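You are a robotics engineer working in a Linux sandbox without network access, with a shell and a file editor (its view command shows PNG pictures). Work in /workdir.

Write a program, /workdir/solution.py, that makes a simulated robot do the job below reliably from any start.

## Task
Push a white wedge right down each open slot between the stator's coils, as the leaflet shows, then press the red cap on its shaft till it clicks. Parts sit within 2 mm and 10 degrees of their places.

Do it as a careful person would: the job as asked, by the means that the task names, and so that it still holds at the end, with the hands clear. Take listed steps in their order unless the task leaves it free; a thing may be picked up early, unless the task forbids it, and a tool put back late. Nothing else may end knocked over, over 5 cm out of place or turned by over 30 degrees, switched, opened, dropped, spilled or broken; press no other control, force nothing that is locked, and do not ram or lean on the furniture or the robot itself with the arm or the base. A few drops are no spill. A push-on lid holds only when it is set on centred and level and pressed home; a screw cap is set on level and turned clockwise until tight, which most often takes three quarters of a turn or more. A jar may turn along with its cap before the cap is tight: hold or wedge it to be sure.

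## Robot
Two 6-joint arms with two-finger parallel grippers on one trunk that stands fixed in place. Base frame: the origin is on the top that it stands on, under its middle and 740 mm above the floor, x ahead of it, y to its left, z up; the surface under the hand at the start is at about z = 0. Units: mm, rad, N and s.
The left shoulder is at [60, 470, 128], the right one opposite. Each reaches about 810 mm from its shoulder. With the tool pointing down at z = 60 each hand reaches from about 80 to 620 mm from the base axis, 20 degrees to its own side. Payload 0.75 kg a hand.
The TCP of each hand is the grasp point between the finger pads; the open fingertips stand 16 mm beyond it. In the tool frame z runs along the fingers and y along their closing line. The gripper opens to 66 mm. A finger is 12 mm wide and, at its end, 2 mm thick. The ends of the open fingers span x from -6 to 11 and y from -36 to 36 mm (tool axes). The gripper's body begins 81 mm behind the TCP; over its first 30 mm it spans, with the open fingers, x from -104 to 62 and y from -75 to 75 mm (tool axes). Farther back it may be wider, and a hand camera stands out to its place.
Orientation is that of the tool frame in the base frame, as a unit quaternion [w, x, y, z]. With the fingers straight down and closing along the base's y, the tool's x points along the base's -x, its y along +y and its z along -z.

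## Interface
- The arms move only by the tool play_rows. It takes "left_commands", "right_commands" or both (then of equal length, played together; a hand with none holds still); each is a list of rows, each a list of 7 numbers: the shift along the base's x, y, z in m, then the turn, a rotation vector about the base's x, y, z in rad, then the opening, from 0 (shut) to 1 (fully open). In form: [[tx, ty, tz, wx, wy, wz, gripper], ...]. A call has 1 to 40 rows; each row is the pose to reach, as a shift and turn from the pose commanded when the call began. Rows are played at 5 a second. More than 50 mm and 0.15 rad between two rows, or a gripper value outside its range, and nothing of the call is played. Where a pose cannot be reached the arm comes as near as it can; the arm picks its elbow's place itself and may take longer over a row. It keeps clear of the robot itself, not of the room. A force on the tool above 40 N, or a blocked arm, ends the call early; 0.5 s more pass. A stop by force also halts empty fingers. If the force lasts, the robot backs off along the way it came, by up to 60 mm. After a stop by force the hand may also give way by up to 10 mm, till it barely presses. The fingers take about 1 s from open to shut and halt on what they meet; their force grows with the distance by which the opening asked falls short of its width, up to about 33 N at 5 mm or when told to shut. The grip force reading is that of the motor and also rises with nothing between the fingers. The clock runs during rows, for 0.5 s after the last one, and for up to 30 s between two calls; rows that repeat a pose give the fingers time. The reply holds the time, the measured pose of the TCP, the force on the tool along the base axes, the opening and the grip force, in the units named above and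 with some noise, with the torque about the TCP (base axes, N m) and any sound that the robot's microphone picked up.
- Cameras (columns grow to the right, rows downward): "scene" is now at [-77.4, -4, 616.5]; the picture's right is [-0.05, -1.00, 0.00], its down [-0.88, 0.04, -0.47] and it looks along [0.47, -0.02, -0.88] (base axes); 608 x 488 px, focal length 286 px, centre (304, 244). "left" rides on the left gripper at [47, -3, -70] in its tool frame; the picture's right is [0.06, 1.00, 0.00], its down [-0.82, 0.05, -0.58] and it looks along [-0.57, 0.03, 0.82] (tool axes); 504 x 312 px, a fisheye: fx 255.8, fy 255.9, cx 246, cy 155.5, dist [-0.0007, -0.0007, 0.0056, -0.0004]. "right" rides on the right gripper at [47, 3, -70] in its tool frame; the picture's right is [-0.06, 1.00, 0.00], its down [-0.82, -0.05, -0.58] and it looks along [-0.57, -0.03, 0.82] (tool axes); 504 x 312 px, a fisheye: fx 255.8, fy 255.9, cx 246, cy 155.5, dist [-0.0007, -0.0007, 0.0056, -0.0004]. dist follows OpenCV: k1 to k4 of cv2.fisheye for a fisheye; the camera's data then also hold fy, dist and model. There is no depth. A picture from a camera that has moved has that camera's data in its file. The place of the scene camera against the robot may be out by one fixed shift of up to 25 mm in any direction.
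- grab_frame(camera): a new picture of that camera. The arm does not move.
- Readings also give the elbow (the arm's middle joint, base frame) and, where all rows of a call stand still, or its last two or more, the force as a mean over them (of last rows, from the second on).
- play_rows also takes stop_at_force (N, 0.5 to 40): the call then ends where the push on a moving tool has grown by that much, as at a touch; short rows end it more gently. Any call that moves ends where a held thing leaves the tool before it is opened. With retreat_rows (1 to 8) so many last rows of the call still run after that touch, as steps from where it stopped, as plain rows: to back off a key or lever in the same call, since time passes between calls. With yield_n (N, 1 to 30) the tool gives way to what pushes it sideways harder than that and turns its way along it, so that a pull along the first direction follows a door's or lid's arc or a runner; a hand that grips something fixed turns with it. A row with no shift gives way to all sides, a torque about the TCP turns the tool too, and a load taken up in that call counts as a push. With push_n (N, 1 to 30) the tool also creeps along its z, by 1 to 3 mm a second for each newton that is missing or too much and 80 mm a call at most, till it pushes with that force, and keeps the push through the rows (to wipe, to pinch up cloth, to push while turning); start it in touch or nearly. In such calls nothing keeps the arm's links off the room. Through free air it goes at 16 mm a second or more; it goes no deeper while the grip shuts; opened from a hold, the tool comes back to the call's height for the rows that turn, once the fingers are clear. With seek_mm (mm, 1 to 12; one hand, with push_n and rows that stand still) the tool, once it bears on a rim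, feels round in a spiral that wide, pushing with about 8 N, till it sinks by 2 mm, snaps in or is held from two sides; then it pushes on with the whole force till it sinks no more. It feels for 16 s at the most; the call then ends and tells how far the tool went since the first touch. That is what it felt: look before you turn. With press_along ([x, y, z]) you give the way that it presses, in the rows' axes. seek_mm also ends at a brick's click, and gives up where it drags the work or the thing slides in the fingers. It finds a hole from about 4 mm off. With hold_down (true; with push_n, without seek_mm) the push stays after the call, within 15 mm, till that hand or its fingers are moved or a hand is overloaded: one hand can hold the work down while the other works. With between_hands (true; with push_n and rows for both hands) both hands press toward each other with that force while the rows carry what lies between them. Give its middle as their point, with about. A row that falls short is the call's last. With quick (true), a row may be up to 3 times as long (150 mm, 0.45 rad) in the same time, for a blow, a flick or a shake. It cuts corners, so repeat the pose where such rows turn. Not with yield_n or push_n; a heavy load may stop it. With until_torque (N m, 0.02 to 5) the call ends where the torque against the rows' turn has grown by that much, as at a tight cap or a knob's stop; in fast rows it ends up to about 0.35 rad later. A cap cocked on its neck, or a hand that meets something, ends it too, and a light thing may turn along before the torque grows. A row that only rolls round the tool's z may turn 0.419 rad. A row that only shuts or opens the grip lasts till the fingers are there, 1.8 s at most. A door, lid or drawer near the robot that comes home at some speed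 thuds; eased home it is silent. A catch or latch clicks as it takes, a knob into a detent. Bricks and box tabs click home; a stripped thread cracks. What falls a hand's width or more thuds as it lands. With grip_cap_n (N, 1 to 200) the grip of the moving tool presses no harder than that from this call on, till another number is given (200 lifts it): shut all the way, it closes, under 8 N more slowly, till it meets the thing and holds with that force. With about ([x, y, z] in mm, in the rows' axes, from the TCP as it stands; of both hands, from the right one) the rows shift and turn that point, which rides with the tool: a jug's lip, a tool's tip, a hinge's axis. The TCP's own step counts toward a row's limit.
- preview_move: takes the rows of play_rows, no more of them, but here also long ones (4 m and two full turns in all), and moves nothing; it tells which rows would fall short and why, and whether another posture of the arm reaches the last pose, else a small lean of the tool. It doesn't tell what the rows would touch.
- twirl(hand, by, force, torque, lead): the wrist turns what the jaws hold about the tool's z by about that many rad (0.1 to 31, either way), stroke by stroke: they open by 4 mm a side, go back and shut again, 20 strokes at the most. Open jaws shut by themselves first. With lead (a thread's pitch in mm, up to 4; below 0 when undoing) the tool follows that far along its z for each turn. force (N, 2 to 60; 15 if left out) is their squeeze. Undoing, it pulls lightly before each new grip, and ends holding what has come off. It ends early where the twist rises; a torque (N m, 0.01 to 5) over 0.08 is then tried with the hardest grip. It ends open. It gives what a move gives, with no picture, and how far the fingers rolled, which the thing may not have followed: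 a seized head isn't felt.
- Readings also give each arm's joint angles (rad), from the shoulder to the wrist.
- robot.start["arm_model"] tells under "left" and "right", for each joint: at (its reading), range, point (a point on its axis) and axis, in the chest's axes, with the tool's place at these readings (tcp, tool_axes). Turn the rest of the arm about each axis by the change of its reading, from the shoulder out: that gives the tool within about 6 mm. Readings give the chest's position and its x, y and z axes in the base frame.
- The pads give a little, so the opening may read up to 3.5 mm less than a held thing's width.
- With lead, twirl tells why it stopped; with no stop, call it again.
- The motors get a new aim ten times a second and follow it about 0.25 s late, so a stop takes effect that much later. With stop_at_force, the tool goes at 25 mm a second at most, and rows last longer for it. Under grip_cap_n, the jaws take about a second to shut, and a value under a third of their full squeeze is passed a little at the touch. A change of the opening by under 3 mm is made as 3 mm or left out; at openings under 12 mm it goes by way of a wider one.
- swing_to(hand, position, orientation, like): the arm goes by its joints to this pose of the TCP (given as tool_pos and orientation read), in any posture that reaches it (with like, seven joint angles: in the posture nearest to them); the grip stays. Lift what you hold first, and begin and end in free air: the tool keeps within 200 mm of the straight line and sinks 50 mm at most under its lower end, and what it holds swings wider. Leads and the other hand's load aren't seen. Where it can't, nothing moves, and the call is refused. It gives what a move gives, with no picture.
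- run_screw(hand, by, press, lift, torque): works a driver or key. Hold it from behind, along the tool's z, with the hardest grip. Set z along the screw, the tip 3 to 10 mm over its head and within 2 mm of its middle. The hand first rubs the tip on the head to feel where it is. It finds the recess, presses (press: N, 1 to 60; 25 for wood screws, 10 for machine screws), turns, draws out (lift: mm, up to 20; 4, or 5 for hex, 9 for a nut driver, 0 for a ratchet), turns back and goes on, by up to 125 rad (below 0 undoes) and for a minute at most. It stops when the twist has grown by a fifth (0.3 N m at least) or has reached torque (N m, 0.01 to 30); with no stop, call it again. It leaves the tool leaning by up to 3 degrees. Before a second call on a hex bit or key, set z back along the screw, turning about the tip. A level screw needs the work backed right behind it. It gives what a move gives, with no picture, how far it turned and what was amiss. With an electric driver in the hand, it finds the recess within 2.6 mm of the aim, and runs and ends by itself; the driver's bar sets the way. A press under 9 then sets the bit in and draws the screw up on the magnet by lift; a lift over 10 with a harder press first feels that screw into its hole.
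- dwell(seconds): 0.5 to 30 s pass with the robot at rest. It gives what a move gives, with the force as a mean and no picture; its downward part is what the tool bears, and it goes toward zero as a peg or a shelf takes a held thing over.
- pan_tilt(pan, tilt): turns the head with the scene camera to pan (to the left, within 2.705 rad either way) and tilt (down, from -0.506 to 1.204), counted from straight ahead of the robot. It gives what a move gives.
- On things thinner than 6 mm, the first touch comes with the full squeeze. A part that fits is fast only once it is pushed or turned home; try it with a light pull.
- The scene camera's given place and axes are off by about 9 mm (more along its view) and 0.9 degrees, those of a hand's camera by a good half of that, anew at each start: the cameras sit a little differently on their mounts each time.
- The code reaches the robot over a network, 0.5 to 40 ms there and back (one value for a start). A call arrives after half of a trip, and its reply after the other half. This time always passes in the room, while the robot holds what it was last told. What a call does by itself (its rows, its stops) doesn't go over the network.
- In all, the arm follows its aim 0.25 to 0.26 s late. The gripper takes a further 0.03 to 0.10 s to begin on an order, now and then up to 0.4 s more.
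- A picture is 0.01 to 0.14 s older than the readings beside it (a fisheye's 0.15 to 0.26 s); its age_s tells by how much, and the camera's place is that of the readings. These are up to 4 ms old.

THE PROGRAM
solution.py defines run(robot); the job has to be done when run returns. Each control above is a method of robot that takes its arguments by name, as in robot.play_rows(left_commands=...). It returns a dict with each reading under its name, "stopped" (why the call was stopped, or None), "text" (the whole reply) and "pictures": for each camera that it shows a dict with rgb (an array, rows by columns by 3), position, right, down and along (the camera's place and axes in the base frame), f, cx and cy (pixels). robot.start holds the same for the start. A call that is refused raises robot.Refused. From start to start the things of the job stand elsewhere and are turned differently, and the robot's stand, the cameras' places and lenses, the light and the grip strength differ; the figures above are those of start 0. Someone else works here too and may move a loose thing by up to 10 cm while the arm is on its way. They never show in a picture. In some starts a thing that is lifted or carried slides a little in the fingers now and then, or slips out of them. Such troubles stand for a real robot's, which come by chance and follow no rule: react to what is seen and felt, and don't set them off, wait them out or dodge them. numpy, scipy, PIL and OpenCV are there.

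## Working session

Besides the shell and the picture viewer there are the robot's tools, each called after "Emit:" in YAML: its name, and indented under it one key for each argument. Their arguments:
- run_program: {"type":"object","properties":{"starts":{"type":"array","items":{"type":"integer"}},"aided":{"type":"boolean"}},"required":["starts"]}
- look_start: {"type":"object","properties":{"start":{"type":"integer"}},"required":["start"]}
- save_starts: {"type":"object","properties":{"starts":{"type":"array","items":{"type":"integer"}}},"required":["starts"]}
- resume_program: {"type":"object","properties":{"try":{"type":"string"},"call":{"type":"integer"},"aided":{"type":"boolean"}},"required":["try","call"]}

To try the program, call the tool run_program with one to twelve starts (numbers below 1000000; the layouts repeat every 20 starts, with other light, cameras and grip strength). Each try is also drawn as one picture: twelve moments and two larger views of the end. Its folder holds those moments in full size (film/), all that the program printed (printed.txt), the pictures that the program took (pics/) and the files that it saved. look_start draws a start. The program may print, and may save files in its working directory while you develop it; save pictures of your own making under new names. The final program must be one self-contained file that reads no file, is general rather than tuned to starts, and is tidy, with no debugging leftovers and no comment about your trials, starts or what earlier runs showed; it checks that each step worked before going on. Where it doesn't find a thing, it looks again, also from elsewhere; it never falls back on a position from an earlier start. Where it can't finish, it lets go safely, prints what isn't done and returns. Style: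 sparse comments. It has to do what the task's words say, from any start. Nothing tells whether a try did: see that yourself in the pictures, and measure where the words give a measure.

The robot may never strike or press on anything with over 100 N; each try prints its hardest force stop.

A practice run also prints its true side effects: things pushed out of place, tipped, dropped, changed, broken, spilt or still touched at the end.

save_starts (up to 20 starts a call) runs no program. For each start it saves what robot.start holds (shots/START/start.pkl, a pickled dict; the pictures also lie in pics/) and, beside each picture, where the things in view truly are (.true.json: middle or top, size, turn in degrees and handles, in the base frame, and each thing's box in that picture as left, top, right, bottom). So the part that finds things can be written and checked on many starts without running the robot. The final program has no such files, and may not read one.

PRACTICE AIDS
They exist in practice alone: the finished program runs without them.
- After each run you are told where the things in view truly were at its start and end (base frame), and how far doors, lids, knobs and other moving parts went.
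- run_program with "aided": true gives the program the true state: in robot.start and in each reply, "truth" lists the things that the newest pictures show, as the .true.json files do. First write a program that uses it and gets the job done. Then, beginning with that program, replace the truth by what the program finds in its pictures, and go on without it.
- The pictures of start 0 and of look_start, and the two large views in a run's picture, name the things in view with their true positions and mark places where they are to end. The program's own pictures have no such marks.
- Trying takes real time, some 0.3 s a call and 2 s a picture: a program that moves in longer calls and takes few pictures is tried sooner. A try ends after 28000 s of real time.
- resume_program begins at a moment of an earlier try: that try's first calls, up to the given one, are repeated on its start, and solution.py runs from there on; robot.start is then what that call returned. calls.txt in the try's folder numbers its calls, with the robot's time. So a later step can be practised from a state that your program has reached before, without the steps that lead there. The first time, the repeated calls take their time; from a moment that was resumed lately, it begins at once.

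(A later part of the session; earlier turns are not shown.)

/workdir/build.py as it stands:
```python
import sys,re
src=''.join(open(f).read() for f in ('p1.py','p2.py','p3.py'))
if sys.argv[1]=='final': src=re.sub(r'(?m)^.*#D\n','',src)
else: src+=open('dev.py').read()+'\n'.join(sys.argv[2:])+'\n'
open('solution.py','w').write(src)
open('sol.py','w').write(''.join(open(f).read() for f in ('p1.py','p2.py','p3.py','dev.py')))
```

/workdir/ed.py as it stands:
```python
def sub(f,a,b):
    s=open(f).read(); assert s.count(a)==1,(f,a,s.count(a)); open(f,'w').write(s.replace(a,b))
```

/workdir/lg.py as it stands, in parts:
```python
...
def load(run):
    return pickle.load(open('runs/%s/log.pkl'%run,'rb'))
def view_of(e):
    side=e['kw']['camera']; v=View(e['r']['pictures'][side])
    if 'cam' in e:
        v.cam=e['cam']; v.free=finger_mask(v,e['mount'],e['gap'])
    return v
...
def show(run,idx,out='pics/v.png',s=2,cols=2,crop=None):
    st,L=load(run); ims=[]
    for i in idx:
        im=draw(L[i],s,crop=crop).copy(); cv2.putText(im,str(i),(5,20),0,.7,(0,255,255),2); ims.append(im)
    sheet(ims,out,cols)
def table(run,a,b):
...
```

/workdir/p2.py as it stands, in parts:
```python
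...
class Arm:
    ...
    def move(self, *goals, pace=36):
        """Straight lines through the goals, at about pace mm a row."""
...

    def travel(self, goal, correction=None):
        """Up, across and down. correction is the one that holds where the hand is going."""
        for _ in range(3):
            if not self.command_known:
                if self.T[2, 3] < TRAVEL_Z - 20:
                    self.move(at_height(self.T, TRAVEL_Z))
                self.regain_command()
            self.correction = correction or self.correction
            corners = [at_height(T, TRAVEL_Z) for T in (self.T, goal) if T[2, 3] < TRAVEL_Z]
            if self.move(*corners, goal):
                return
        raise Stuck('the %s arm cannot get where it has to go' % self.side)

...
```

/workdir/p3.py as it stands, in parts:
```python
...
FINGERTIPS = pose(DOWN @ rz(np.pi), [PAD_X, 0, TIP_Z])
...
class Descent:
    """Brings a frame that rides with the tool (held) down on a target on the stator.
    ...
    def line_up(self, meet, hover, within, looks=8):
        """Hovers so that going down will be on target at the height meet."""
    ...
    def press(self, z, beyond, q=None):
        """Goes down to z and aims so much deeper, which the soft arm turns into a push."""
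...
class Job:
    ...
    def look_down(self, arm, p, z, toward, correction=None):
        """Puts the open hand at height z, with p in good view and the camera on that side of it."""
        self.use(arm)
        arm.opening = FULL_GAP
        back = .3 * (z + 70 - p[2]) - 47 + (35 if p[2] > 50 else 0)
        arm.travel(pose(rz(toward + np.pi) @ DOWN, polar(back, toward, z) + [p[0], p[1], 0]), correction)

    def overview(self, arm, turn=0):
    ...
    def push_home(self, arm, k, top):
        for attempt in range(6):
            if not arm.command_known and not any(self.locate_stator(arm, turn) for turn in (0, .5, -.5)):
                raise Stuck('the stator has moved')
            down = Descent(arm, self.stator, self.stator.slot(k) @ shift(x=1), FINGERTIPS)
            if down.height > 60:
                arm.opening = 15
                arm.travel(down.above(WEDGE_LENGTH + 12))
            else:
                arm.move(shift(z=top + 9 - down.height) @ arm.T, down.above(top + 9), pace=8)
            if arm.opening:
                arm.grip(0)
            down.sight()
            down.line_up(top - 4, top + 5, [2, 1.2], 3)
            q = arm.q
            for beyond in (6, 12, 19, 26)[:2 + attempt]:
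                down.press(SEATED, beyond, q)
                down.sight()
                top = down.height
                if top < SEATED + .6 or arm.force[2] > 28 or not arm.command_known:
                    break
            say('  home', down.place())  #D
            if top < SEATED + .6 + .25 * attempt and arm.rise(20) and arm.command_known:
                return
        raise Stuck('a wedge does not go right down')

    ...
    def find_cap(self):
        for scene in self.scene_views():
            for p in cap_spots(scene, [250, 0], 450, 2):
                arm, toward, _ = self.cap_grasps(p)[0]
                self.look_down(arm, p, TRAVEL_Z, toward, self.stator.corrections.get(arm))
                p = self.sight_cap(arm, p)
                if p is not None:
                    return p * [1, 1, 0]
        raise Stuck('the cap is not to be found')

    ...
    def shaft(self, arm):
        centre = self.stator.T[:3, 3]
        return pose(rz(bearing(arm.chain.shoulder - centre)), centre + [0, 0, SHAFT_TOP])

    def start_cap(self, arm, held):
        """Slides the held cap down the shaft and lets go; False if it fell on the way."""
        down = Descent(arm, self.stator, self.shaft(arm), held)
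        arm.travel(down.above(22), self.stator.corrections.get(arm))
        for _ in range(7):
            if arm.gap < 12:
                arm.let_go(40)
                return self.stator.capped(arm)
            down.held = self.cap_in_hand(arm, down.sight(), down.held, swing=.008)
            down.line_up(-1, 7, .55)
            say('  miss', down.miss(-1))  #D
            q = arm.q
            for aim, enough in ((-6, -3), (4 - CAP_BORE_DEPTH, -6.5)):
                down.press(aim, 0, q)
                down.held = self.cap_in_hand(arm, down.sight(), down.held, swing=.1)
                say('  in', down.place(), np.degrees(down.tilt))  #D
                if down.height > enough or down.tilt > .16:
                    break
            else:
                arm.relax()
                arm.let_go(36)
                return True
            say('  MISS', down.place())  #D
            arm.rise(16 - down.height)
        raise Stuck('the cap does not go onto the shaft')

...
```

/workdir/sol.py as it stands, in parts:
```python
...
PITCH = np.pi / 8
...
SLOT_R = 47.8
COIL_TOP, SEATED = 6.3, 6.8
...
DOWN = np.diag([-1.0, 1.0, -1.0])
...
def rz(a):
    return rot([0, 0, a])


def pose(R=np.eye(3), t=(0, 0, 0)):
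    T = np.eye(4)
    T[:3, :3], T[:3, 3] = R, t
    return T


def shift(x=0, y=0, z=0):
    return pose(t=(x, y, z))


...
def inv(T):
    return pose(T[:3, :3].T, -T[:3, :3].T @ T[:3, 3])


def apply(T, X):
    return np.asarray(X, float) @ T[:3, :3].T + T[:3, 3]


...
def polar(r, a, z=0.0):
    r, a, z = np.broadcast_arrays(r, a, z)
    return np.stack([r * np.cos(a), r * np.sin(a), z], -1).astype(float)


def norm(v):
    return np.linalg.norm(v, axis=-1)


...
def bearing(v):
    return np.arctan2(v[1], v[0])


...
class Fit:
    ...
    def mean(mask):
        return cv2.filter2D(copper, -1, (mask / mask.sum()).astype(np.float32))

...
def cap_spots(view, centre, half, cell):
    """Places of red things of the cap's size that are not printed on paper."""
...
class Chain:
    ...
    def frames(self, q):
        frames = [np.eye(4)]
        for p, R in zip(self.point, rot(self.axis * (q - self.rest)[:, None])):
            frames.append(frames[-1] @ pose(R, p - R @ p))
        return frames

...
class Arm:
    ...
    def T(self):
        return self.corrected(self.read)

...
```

```bash
cd /workdir && python3 -c "
from lg import *
table('025_start55',360,373)
st,L=load('025_start55')
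i=[i for i,e in enumerate(L) if i and e['call']=='grab_frame' and e['kw']['camera']=='scene'][0]
v=view_of(L[i]); print(cap_spots(v,[250,0],450,2))
show('025_start55',[i],cols=1)
"
```

```text
360 play_rows ['move', 'travel', 'park'] 440.6 left [329.2 369.4 255.3] [-10.   2. -10.] 66.0 0.0
361 play_rows ['move', 'travel', 'look_down'] 444.3 right [147.2 -48.4 211.1] [ -3. -18.  -9.] 65.5 0.0
362 grab_frame ['sight', 'whiteness', 'open_slots']
363 play_rows ['move', 'travel', 'park'] 448.1 right [ 343.  -377.2  260.8] [-11.  -2.  -9.] 65.5 0.0
364 pan_tilt ['find_cap', 'pick_cap', 'put_cap_on'] 449.2 left [329.2 369.5 255.3] [-10.   3.  -9.] 66.0 0.1
365 grab_frame ['find_cap', 'pick_cap', 'put_cap_on']
366 play_rows ['move', 'travel', 'look_down'] 452.7 right [   5.6 -115.5  212.7] [  7. -22.  -8.] 65.5 0.0
367 swing_to ['travel', 'look_down', 'find_cap'] 453.4 right [   6.4 -115.9  213.7] [ 2. -4. -5.] 65.5 0.0
368 play_rows ['move', 'travel', 'look_down'] 454.4 right [   6.5 -115.5  214.1] [  8. -24.  -8.] 65.5 0.2
369 swing_to ['travel', 'look_down', 'find_cap'] 455.1 right [   7.9 -117.   215.4] [ 4. -8. -6.] 65.5 0.1
370 play_rows ['move', 'travel', 'look_down'] 456.1 right [   7.8 -116.6  215.8] [  7. -24.  -7.] 65.5 0.1
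371 swing_to ['travel', 'park', 'clear_hands'] 456.8 right [   8.8 -117.8  216.8] [ 3. -7. -7.] 65.5 0.1
372 play_rows ['move', 'travel', 'park'] 460.8 right [ 342.8 -377.4  260.6] [-11.  -4.  -9.] 65.5 0.0
[array([-126.12,  -16.5 ,    0.  ]), array([-108.76,   84.85,    0.  ]), array([176.99, 100.59,   0.  ])]
```

View /workdir/pics/v.png

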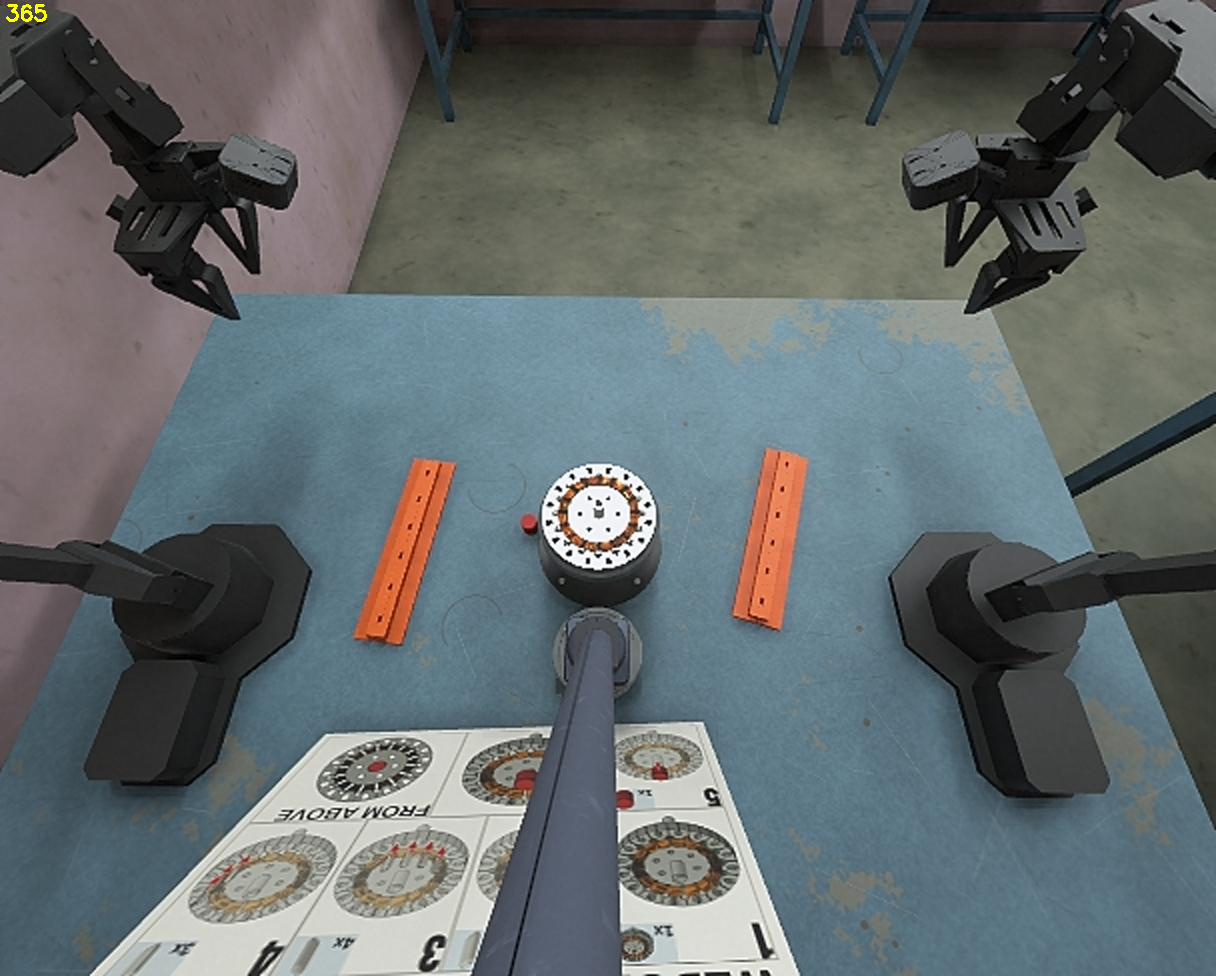

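```bash
cd /workdir && cat > t19.py <<'E'
from lg import *
import glob,sys
for run in ['025_start44','025_start46','025_start40']:
    st,L=load(run)
    for side in ('left','right'):
        ch=Chain(st,side); D=[];U=[]; last=None; lev=[]
        for i,e in enumerate(L):
            if i and e['call']=='play_rows' and e.get('side')==side:
                q=e['q']; F=ch.frames(q); T=F[-1]@ch.tool
                ax=np.array([f[:3,:3]@a for f,a in zip(F,ch.axis)]); pts=np.array([apply(f,p) for f,p in zip(F,ch.point)])
                J=np.c_[np.cross(ax,T[:3,3]-pts)/1000,ax]
                tau=-J@np.r_[e['r'][side+'_contact_force'],e['r'][side+'_wrist_torque']]
                cur=(tau,e['qc']-q)
                if last and e['who'][1] in('press','nudge','relax'): D.append(cur[1]-last[1]); U.append(cur[0]-last[0]); lev.append(-J[:,2])
                last=cur
        D=np.array(D);U=np.array(U); K=(D*U).sum(0)/(D*D).sum(0); lev=np.array(lev)
        r=lev/K; r/=r[:,1:2]
        print(run,side,'K',K.round(0),'corr',np.array([np.corrcoef(D[:,j],U[:,j])[0,1] for j in range(6)]),'ratio',r.mean(0),r.std(0))
E
python3 t19.py; grep -B7 -A8 "home .* 20.4" runs/025_start44/trace.txt;  grep -B5 -A12 "home .* 19.2" runs/025_start46/trace.txt | cut -c1-120
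```

```text
025_start44 left K [ 104.   97.  276.   16. -172.    5.] corr [ 0.34  0.6   0.27  0.23 -0.19  0.33] ratio [ 0.    1.    0.2   0.04 -0.   -0.  ] [0.   0.   0.   0.01 0.   0.  ]
025_start44 right K [  25.  109.  383.   31. -260.   -1.] corr [ 0.08  0.74  0.52  0.37 -0.28 -0.07] ratio [ 0.    1.    0.16 -0.04  0.   -0.  ] [0.   0.   0.   0.01 0.   0.  ]
025_start46 left K [ 147.  106. -123.   19.  364.    0.] corr [ 0.39  0.58 -0.13  0.18  0.46  0.03] ratio [ 0.    1.   -0.48  0.01 -0.01 -0.  ] [0.   0.   0.01 0.02 0.   0.  ]
025_start46 right K [ 75. 112. 297.  13. -83.   2.] corr [ 0.26  0.67  0.54  0.16 -0.15  0.19] ratio [ 0.    1.    0.22 -0.13 -0.    0.  ] [0.   0.   0.01 0.11 0.02 0.  ]
025_start40 left K [  58.   94.  316.   36. -271.    4.] corr [ 0.24  0.85  0.54  0.31 -0.35  0.54] ratio [ 0.    1.    0.18 -0.02  0.01  0.  ] [0.   0.   0.   0.01 0.   0.  ]
025_start40 right K [ 57. 118. 351.  22. -45.   2.] corr [ 0.21  0.8   0.62  0.36 -0.1   0.1 ] ratio [ 0.    1.    0.21 -0.01 -0.02  0.  ] [0.   0.   0.02 0.02 0.18 0.  ]
```

```bash
cd /workdir && grep -B7 -A12 "home .* 20\.[34]" runs/025_start44/trace.txt;  grep -B5 -A14 "home .* 19\.[12]" runs/025_start46/trace.txt | cut -c1-120; cat > t20.py <<'E'
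from lg import *
import glob,sys
for d in sorted(glob.glob('runs/%s_*'%sys.argv[1])):
    st,L=load(d[5:]); out=[]; first=False
    for i,e in enumerate(L):
        if e.get('tag')=='lifted': first=True
        if first and i and e['call']=='grab_frame' and e['who'][1:4]==['sight','sight','push_home'] and L[i-1]['who'][1]=='press':
            first=False
            W=inv(e['fit']['T'])@inv(e['mount'])@FINGERTIPS
            k=round(bearing(W[:3,3])/PITCH); W=shift(x=-SLOT_R)@pose(rz(-k*PITCH))@W
            out.append('%d:%.0f(%.0f,%.0f)'%(k,W[2,3],*np.degrees(W[:2,2])))
    print(d[5:],' '.join(out))
E
python3 t20.py 025; python3 t20.py 022
```

```text
247   nudge 4.60 [-0.04  0.1  -7.77] [ -7. -13.  11.]
248   nudge 3.40 [-0.13  0.13 -8.17] [-2. -3. 17.]
249   nudge 3.00 [-0.02  0.28 -9.15] [ -7. -13.  14.]
250   nudge 2.00 [ -0.15   0.63 -10.84] [ -8. -12.  16.]
252   let [  0.35   0.67 -11.06] -12.70
257   press 6.80 6 [-0.93  0.38 20.53] [-11. -20.  12.]
259   press 6.80 12 [-1.    0.59 20.3 ] [-12. -22.  16.]
260   home [-0.93  0.58 20.37]
263   press 6.80 6 [-1.42 -0.44 19.65] [ 5.  8. 24.]
265   press 6.80 12 [-1.39 -0.65 19.81] [ -7. -13.  17.]
267   press 6.80 19 [-1.59 -0.77 19.31] [-10. -19.  21.]
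268   home [-1.36 -0.6  19.59]
271   press 6.80 6 [ 0.48 -1.83 19.16] [-5. -8. 17.]
273   press 6.80 12 [ 0.41 -1.82 19.35] [-10. -17.  17.]
275   press 6.80 19 [ 0.46 -1.93 19.03] [ -8. -13.  23.]
277   press 6.80 26 [ 0.77 -1.69  7.03] [-2. -3. 24.]
278   home [ 0.9  -1.68  7.2 ]
280   white [nan nan nan nan nan nan nan nan 1.6 nan 0.1 nan nan nan nan nan]
282   white [1.2 nan nan nan nan nan nan nan 0.8 1.  0.  0.1 0.  0.1 1.4 1.4]
285   white [1.5 1.8 1.7 1.9 2.  2.1 2.  1.9 1.8 1.8 nan nan nan nan nan nan]
195   nudge 5.40 [ 0.06 -0.21 -9.71] [-3.  6. 11.]
196   nudge 1.90 [ -0.04  -0.21 -11.41] [ 4. -7. 18.]
198   let [ -0.03  -0.7  -11.77] -13.09
205   press 6.80 6 [ 1.51  1.25 21.16] [-12.  22.  12.]
207   press 6.80 12 [ 0.22  0.63 19.19] [-11.  21.  14.]
208   home [ 0.07  0.66 19.19]
211   press 6.80 6 [ 0.23  0.88 19.41] [ 0.  0. 19.]
213   press 6.80 12 [ 0.26  1.07 19.09] [-10.  20.  16.]
215   press 6.80 19 [ 0.2   0.93 18.83] [-5. 11. 24.]
216   home [ 0.22  0.98 18.75]
219   press 6.80 6 [ 1.1   0.86 19.18] [ 1. -1. 22.]
221   press 6.80 12 [ 0.91  1.01 18.77] [-13.  22.  13.]
223   press 6.80 19 [ 0.61  0.61 16.57] [ 0. -0. 26.]
225 !! ['press', 'push_home'] ['stopped in row 4 (left hand): the force on the tool passed its limit at 40 N (the readin
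225   press 6.80 26 [0.61 0.79 7.95] [ 3. -5.  3.]
226   home [ 1.06 -0.09  6.88]
231 stator 246 0.80 [-0.08  0.13  0.51 -1.46 -0.09 -1.3 ]
237   press 6.80 6 [1.54 0.2  7.04] [-10.  20.   0.]
238   home [1.04 0.34 6.78]
240   white [nan nan nan nan nan nan 1.5 1.5 1.9 0.  0.3 0.2 nan nan nan nan]
025_start40 3:13(-1,-2) 4:7(-2,-1) 5:7(-3,0) 6:10(-2,1) 7:10(-1,2) -8:7(-1,3) -7:7(-2,-2) -6:8(-2,-1) -5:7(-2,0) -4:7(-2,1) -3:7(-1,1)
025_start41 3:11(-1,-2) 4:9(-2,-1) 5:7(-3,-0) 6:7(-2,1) 7:8(-1,1) -8:7(-1,2) -7:9(-1,-2) -6:11(-2,-1) -5:10(-2,-0) -4:18(-1,0) -3:10(-1,1)
025_start44 3:7(-0,-1) 4:13(-1,-1) 5:7(-2,-1) 6:7(-2,1) 7:18(1,-0) -8:7(-1,2) -7:21(-0,-1) -6:18(-1,-0) -5:9(-2,0) -4:7(-2,1) -3:13(-1,2)
025_start46 3:20(-1,-1) 4:7(-2,-1) 5:7(-2,-0) 6:7(-2,1) 7:7(-1,1) -8:19(0,-1) -7:21(-1,-1) -6:7(-2,-0) -5:14(-2,0) -4:14(1,-0) -3:15(-1,1)
025_start47 3:20(-1,-1) 4:16(-1,-1) 5:21(-1,-0) 6:13(-2,1) 7:10(-2,1) -8:13(-1,2) -7:11(-1,-1) -6:7(-2,-1) -5:8(-2,0) -4:14(-1,1) -3:20(-1,1)
025_start48 3:11(-1,-2) 4:7(-2,-1) 5:7(-3,-0) 6:7(-3,1) 7:7(-2,2) 8:8(-1,2) -7:21(-1,-1) -6:8(-2,-1) -5:10(-2,-0) -4:11(-2,1) -3:18(-0,0)
025_start49 -5:7(-3,-1) -4:9(-3,1) -3:7(-2,2) -2:7(-2,2) -1:7(-1,3) 0:7(1,2) 1:7(-1,-2) 2:15(-1,-1) 3:7(-2,-2) 4:9(-2,-0) 5:13(-2,1)
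025_start55 -5:7(-3,-1) -4:7(-3,1) -3:7(-2,2) -2:19(-1,1) -1:7(-1,3) 0:7(0,2) 1:10(-0,-2) 2:7(-1,-2) 3:10(-0,0) 4:7(-2,-0) 5:8(-3,1)
022_start22 3:11(-1,-1) 4:7(-2,-2) 5:7(-3,-0) 6:7(-3,1) 7:7(-1,0) -8:7(-1,2) -7:17(-1,-1) -6:16(-1,-1) -5:8(-2,0) -4:7(-2,1) -3:18(-0,0)
022_start23 3:10(-1,-1) 4:15(-1,-1) 5:12(-2,-0) 6:14(0,-0) 7:7(-2,2) 8:7(-1,2) -7:16(-1,-1) -6:14(-2,-1) -5:18(-1,0) -4:7(-2,1) -3:7(-1,2)
022_start29 -5:7(-3,-1) -4:7(-3,1) -3:7(-2,1) -2:7(-1,2) -1:8(-1,2) 0:7(0,2) 1:17(-0,-1) 2:8(-2,-2) 3:7(-2,-1) 4:15(-2,-0) 5:9(-2,0)
022_start31 3:7(-0,-1) 4:7(-2,-2) 5:12(-2,-0) 6:7(-3,1) 7:7(-2,2) -8:7(-1,2) -7:9(-1,-1) -6:7(-0,-0) -5:14(0,0) -4:18(-1,1) -3:8(-1,1)
022_start35 -5:7(-3,-1) -4:7(-2,0) -3:8(-2,1) -2:7(-1,2) -1:7(-0,2) 0:10(-0,0) 1:7(-0,-2) 2:7(-2,-2) 3:7(-2,-1) 4:7(-1,0) 5:11(-2,0)
022_start36 3:7(-1,-1) 4:14(-1,-1) 5:11(-1,0) 6:7(-2,1) 7:7(-1,1) 8:16(1,-3) -7:7(-1,-2) -6:7(-2,-1) -5:7(-3,0) -4:7(-1,0)
```

```bash
cd /workdir && cat > e4.py <<'E'
from ed import sub
f='p3.py'
sub(f,'''            down.line_up(top - 4, top + 5, [2, 1.2], 3)
            q = arm.q
            for beyond in (6, 12, 19, 26)[:2 + attempt]:
                down.press(SEATED, beyond, q)
''','''            down.line_up(SEATED + 6, top + 5, [2, 1.2], 3)
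            q, touch = arm.q, top
            for beyond in (5, 11, 17, 23, 29)[:3 + attempt]:
                down.press(touch, touch - SEATED + beyond, q)
''')
sub(f,'''            for p in cap_spots(scene, [250, 0], 450, 2):
''','''            for p in sorted(cap_spots(scene, [450, 0], 450, 2), key=lambda p: norm(p - self.stator.T[:3, 3])):
''')
sub(f,'''        arm.travel(pose(rz(toward + np.pi) @ DOWN, polar(back, toward, z) + [p[0], p[1], 0]), correction)
''','''        goal = pose(rz(toward + np.pi) @ DOWN, polar(back, toward, z) + [p[0], p[1], 0])
        arm.travel(goal, correction, leeway=60)
''')
sub('p2.py','''    def travel(self, goal, correction=None):''','''    def travel(self, goal, correction=None, leeway=0):''')
sub('p2.py','''            if self.move(*corners, goal):
''','''            if self.move(*corners, goal) or norm((self.T - goal)[:3, 3]) < leeway:
''')
E
python3 e4.py; grep -h -A4 "cap held" runs/025_start4[18]/trace.txt | grep -v "^--" | cut -c1-150 | head -70
```

```text
401 cap held [10.85  0.   26.66] [-0.45  0.44  0.    0.19 -0.19  0.97] 31 0.58 18.20
408   miss [0.43 0.15]
409   press -6 0 [ 0.69  1.34 -0.26] [-6. 10.  2.]
410 cap held [10.3   0.3  25.86] [-0.1   0.98 -0.    0.19  0.02  0.08] 39 0.70 20.50
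410   in [ 0.44  1.1  -0.83] 1.23
410   MISS [ 0.44  1.1  -0.83]
412 cap held [10.23  0.3  25.82] [-0.29 -0.07  0.   -0.48  0.08 -0.08] 51 0.91 20.50
417   miss [ 0.05 -0.11]
418   press -6 0 [ 0.36  0.19 -3.34] [-4.  9.  1.]
419 cap held [ 9.91  0.3  26.17] [-0.09  1.72 -0.    0.8   0.28  2.54] 34 0.62 20.50
419   in [ 0.69 -0.18 -1.12] 1.83
419   MISS [ 0.69 -0.18 -1.12]
421 cap held [ 8.64  0.01 23.93] [ 0.02  0.6  -0.    0.65 -0.07  1.41] 37 0.70 20.00
423   miss [-0.08  0.21]
424   press -6 0 [-0.08  0.68 -5.43] [-1.  3.  3.]
425 cap held [ 8.21  0.06 22.49] [ 0.11  1.68 -0.   -0.16 -0.08 -0.27] 45 0.85 20.00
425   in [-1.06  0.33 -6.11] 1.52
426   press -15.80 0 [ -1.     0.36 -15.13] [-3.  3.  3.]
427 cap held [ 7.92  0.12 23.03] [ 0.18 -1.43  0.   -0.15 -0.01 -0.08] 44 0.83 20.00
427   in [ -0.88   0.58 -15.42] 1.37
435   press 4.20 10 [-0.46  0.86  5.46] [-3.  8. 11.]
436   press 4.20 18 [-0.5   0.77  5.36] [ 1. -2. 22.]
437 !! ['press', 'click_cap'] ['heard: snap']
414 cap held [10.9   0.   23.23] [-1.33  5.47  0.06 -1.85 -0.03 -0.48] 40 0.75 19.00
418   miss [ 0.46 -0.03]
419   press -6 0 [ 0.39 -0.32 -0.13] [ -4. -10.   3.]
420 cap held [ 8.79  0.33 25.53] [ 0.87 -2.26  0.01  0.37  0.07  0.6 ] 40 0.71 20.50
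420   in [ 1.13 -0.01 -0.61] 2.37
420   MISS [ 1.13 -0.01 -0.61]
422 cap held [ 9.18  0.05 24.54] [-0.13 -0.56 -0.    0.44  0.02  0.29] 41 0.75 20.50
424   miss [-0.43 -0.24]
425   press -6 0 [-0.28 -0.35  0.75] [ -5. -11.   5.]
426 cap held [ 9.47  0.06 23.96] [-0.29 -0.43 -0.    0.43  0.04  0.21] 46 0.84 20.50
426   in [ 0.63  0.16 -0.73] 0.34
426   MISS [ 0.63  0.16 -0.73]
428 cap held [ 9.76  0.07 23.48] [-0.   -0.01  0.    0.27 -0.02  0.17] 48 0.89 20.50
433   miss [-0.04  0.38]
434   press -6 0 [-0.13 -0.01 -4.85] [ 1. -0.  5.]
435 cap held [ 9.87  0.09 23.17] [-0.25  0.41 -0.    0.12 -0.01  0.01] 46 0.84 20.50
435   in [-0.17  0.13 -4.94] 0.26
436   press -15.80 0 [ -0.06  -0.23 -14.65] [-2. -2.  4.]
437 cap held [ 9.88  0.16 23.14] [ 0.04  1.96 -0.01 -0.31  0.09 -0.08] 32 0.59 20.50
437   in [ -0.98  -0.22 -15.5 ] 1.21
443   press 4.20 10 [-1.1  -0.04  6.01] [ -8. -16.   6.]
444   press 4.20 18 [-1.3  -0.05  5.91] [-12. -26.   8.]
445   press 4.20 26 [-1.23 -0.16  5.91] [ 2.  5. 26.]
```

```bash
cd /workdir && cat > t21.py <<'E'
import sys,glob
import numpy as np
np.set_printoptions(suppress=True,precision=2,linewidth=170)
def vec(l): return np.array(l.split('[')[1].split(']')[0].split(),float)
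A=[];B=[]
for d in sorted(sum((glob.glob('runs/%s_*'%a) for a in sys.argv[1:]),[])):
    T=open(d+'/trace.txt').read().split('\n')
    g=[l for l in T if 'cap grasp' in l]
    if not g: continue
    ins=[vec(l) for l in T if '  in [' in l]
    print(d[5:],g[-1].split()[3],vec(g[-1])[1],'miss',[v[:2].round(1).tolist() for v in ins[:-2]],'in',ins[-2],ins[-1]); A.append(ins[-2]); B.append(ins[-1])
print(np.mean(A,0),np.std(A,0),np.mean(B,0),np.std(B,0))
E
python3 t21.py 021 022 023 025
```

```text
021_start15 left 30.0 miss [[-0.5, -0.2], [3.0, -0.1]] in [-1.95  0.14 -0.92] [-0.45 -0.54 -3.54]Traceback (most recent call last):
  File "/workdir/t21.py", line 11, in <module>
    print(d[5:],g[-1].split()[3],vec(g[-1])[1],'miss',[v[:2].round(1).tolist() for v in ins[:-2]],'in',ins[-2],ins[-1]); A.append(ins[-2]); B.append(ins[-1])
                                                                                                       ~~~^^^^
IndexError: list index out of range
```

```bash
cd /workdir && python3 t21.py 022 023 025
```

```text
022_start22 right 20.0 miss [] in [ -0.09   0.11 -10.44] [ -0.65  -0.17 -15.72]
022_start23 right 0.0 miss [] in [ -0.18   0.05 -10.08] [  0.61  -0.3  -16.33]
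022_start29 left 30.0 miss [] in [-0.95 -0.55 -5.66] [ -0.85  -0.39 -14.58]
022_start31 left 0.0 miss [[-0.9, -0.8]] in [-0.14 -0.17 -6.67] [  0.49  -0.15 -11.44]
022_start35 left 30.0 miss [] in [-0.94 -0.32 -6.38] [ -0.39  -0.14 -14.41]
023_start22 right 20.0 miss [[-0.0, 1.3], [-0.8, 1.3], [-0.7, 0.5]] in [-0.13  0.01 -5.87] [ -0.22  -0.08 -14.48]
023_start29 left 30.0 miss [] in [-0.7  -0.53 -6.86] [ -0.38  -0.27 -11.98]
023_start31 left 0.0 miss [[0.6, -1.4], [-0.0, -0.7]] in [-0.14 -0.47 -8.23] [ -0.18  -0.51 -15.74]
023_start35 left 30.0 miss [[0.5, -1.3], [0.4, -1.4]] in [-0.55 -0.27 -3.64] [-1.17  0.05 -9.81]
023_start36 right 30.0 miss [[0.0, 1.0]] in [-0.76  0.4  -6.38] [ -1.23  -0.05 -14.84]
025_start40 right 40.0 miss [] in [-0.77  0.09 -5.76] [ -0.7   -0.14 -15.87]
025_start41 left 40.0 miss [[0.4, 1.1], [0.7, -0.2]] in [-1.06  0.33 -6.11] [ -0.88   0.58 -15.42]
025_start44 left 0.0 miss [] in [ 0.27  0.28 -7.17] [ -0.64   0.11 -17.72]
025_start46 left 0.0 miss [] in [-0.31  0.06 -5.38] [ -0.58   0.09 -17.25]
025_start47 left 0.0 miss [] in [-0.09  0.11 -8.26] [  0.28  -0.18 -19.02]
025_start48 right 40.0 miss [[1.1, -0.0], [0.6, 0.2]] in [-0.17  0.13 -4.94] [ -0.98  -0.22 -15.5 ]
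025_start49 left 30.0 miss [] in [-0.65  0.23 -5.9 ] [ -0.65   0.27 -15.68]
[-0.43 -0.03 -6.69] [0.38 0.29 1.69] [ -0.48  -0.09 -15.05] [0.52 0.25 2.2 ]
```

```bash
cd /workdir && python3 - <<'E'
from ed import sub
sub('p3.py','''        down = Descent(arm, self.stator, self.shaft(arm), held)
''','''        slant = abs(held[0, 2])  # a cap held aslant seems that many mm nearer to the camera's side
        down = Descent(arm, self.stator, self.shaft(arm) @ shift(x=-slant), held)
''')
E
python3 build.py dev LIMIT=16 && python3 -c "import sol"
```

```text
(no output)
```

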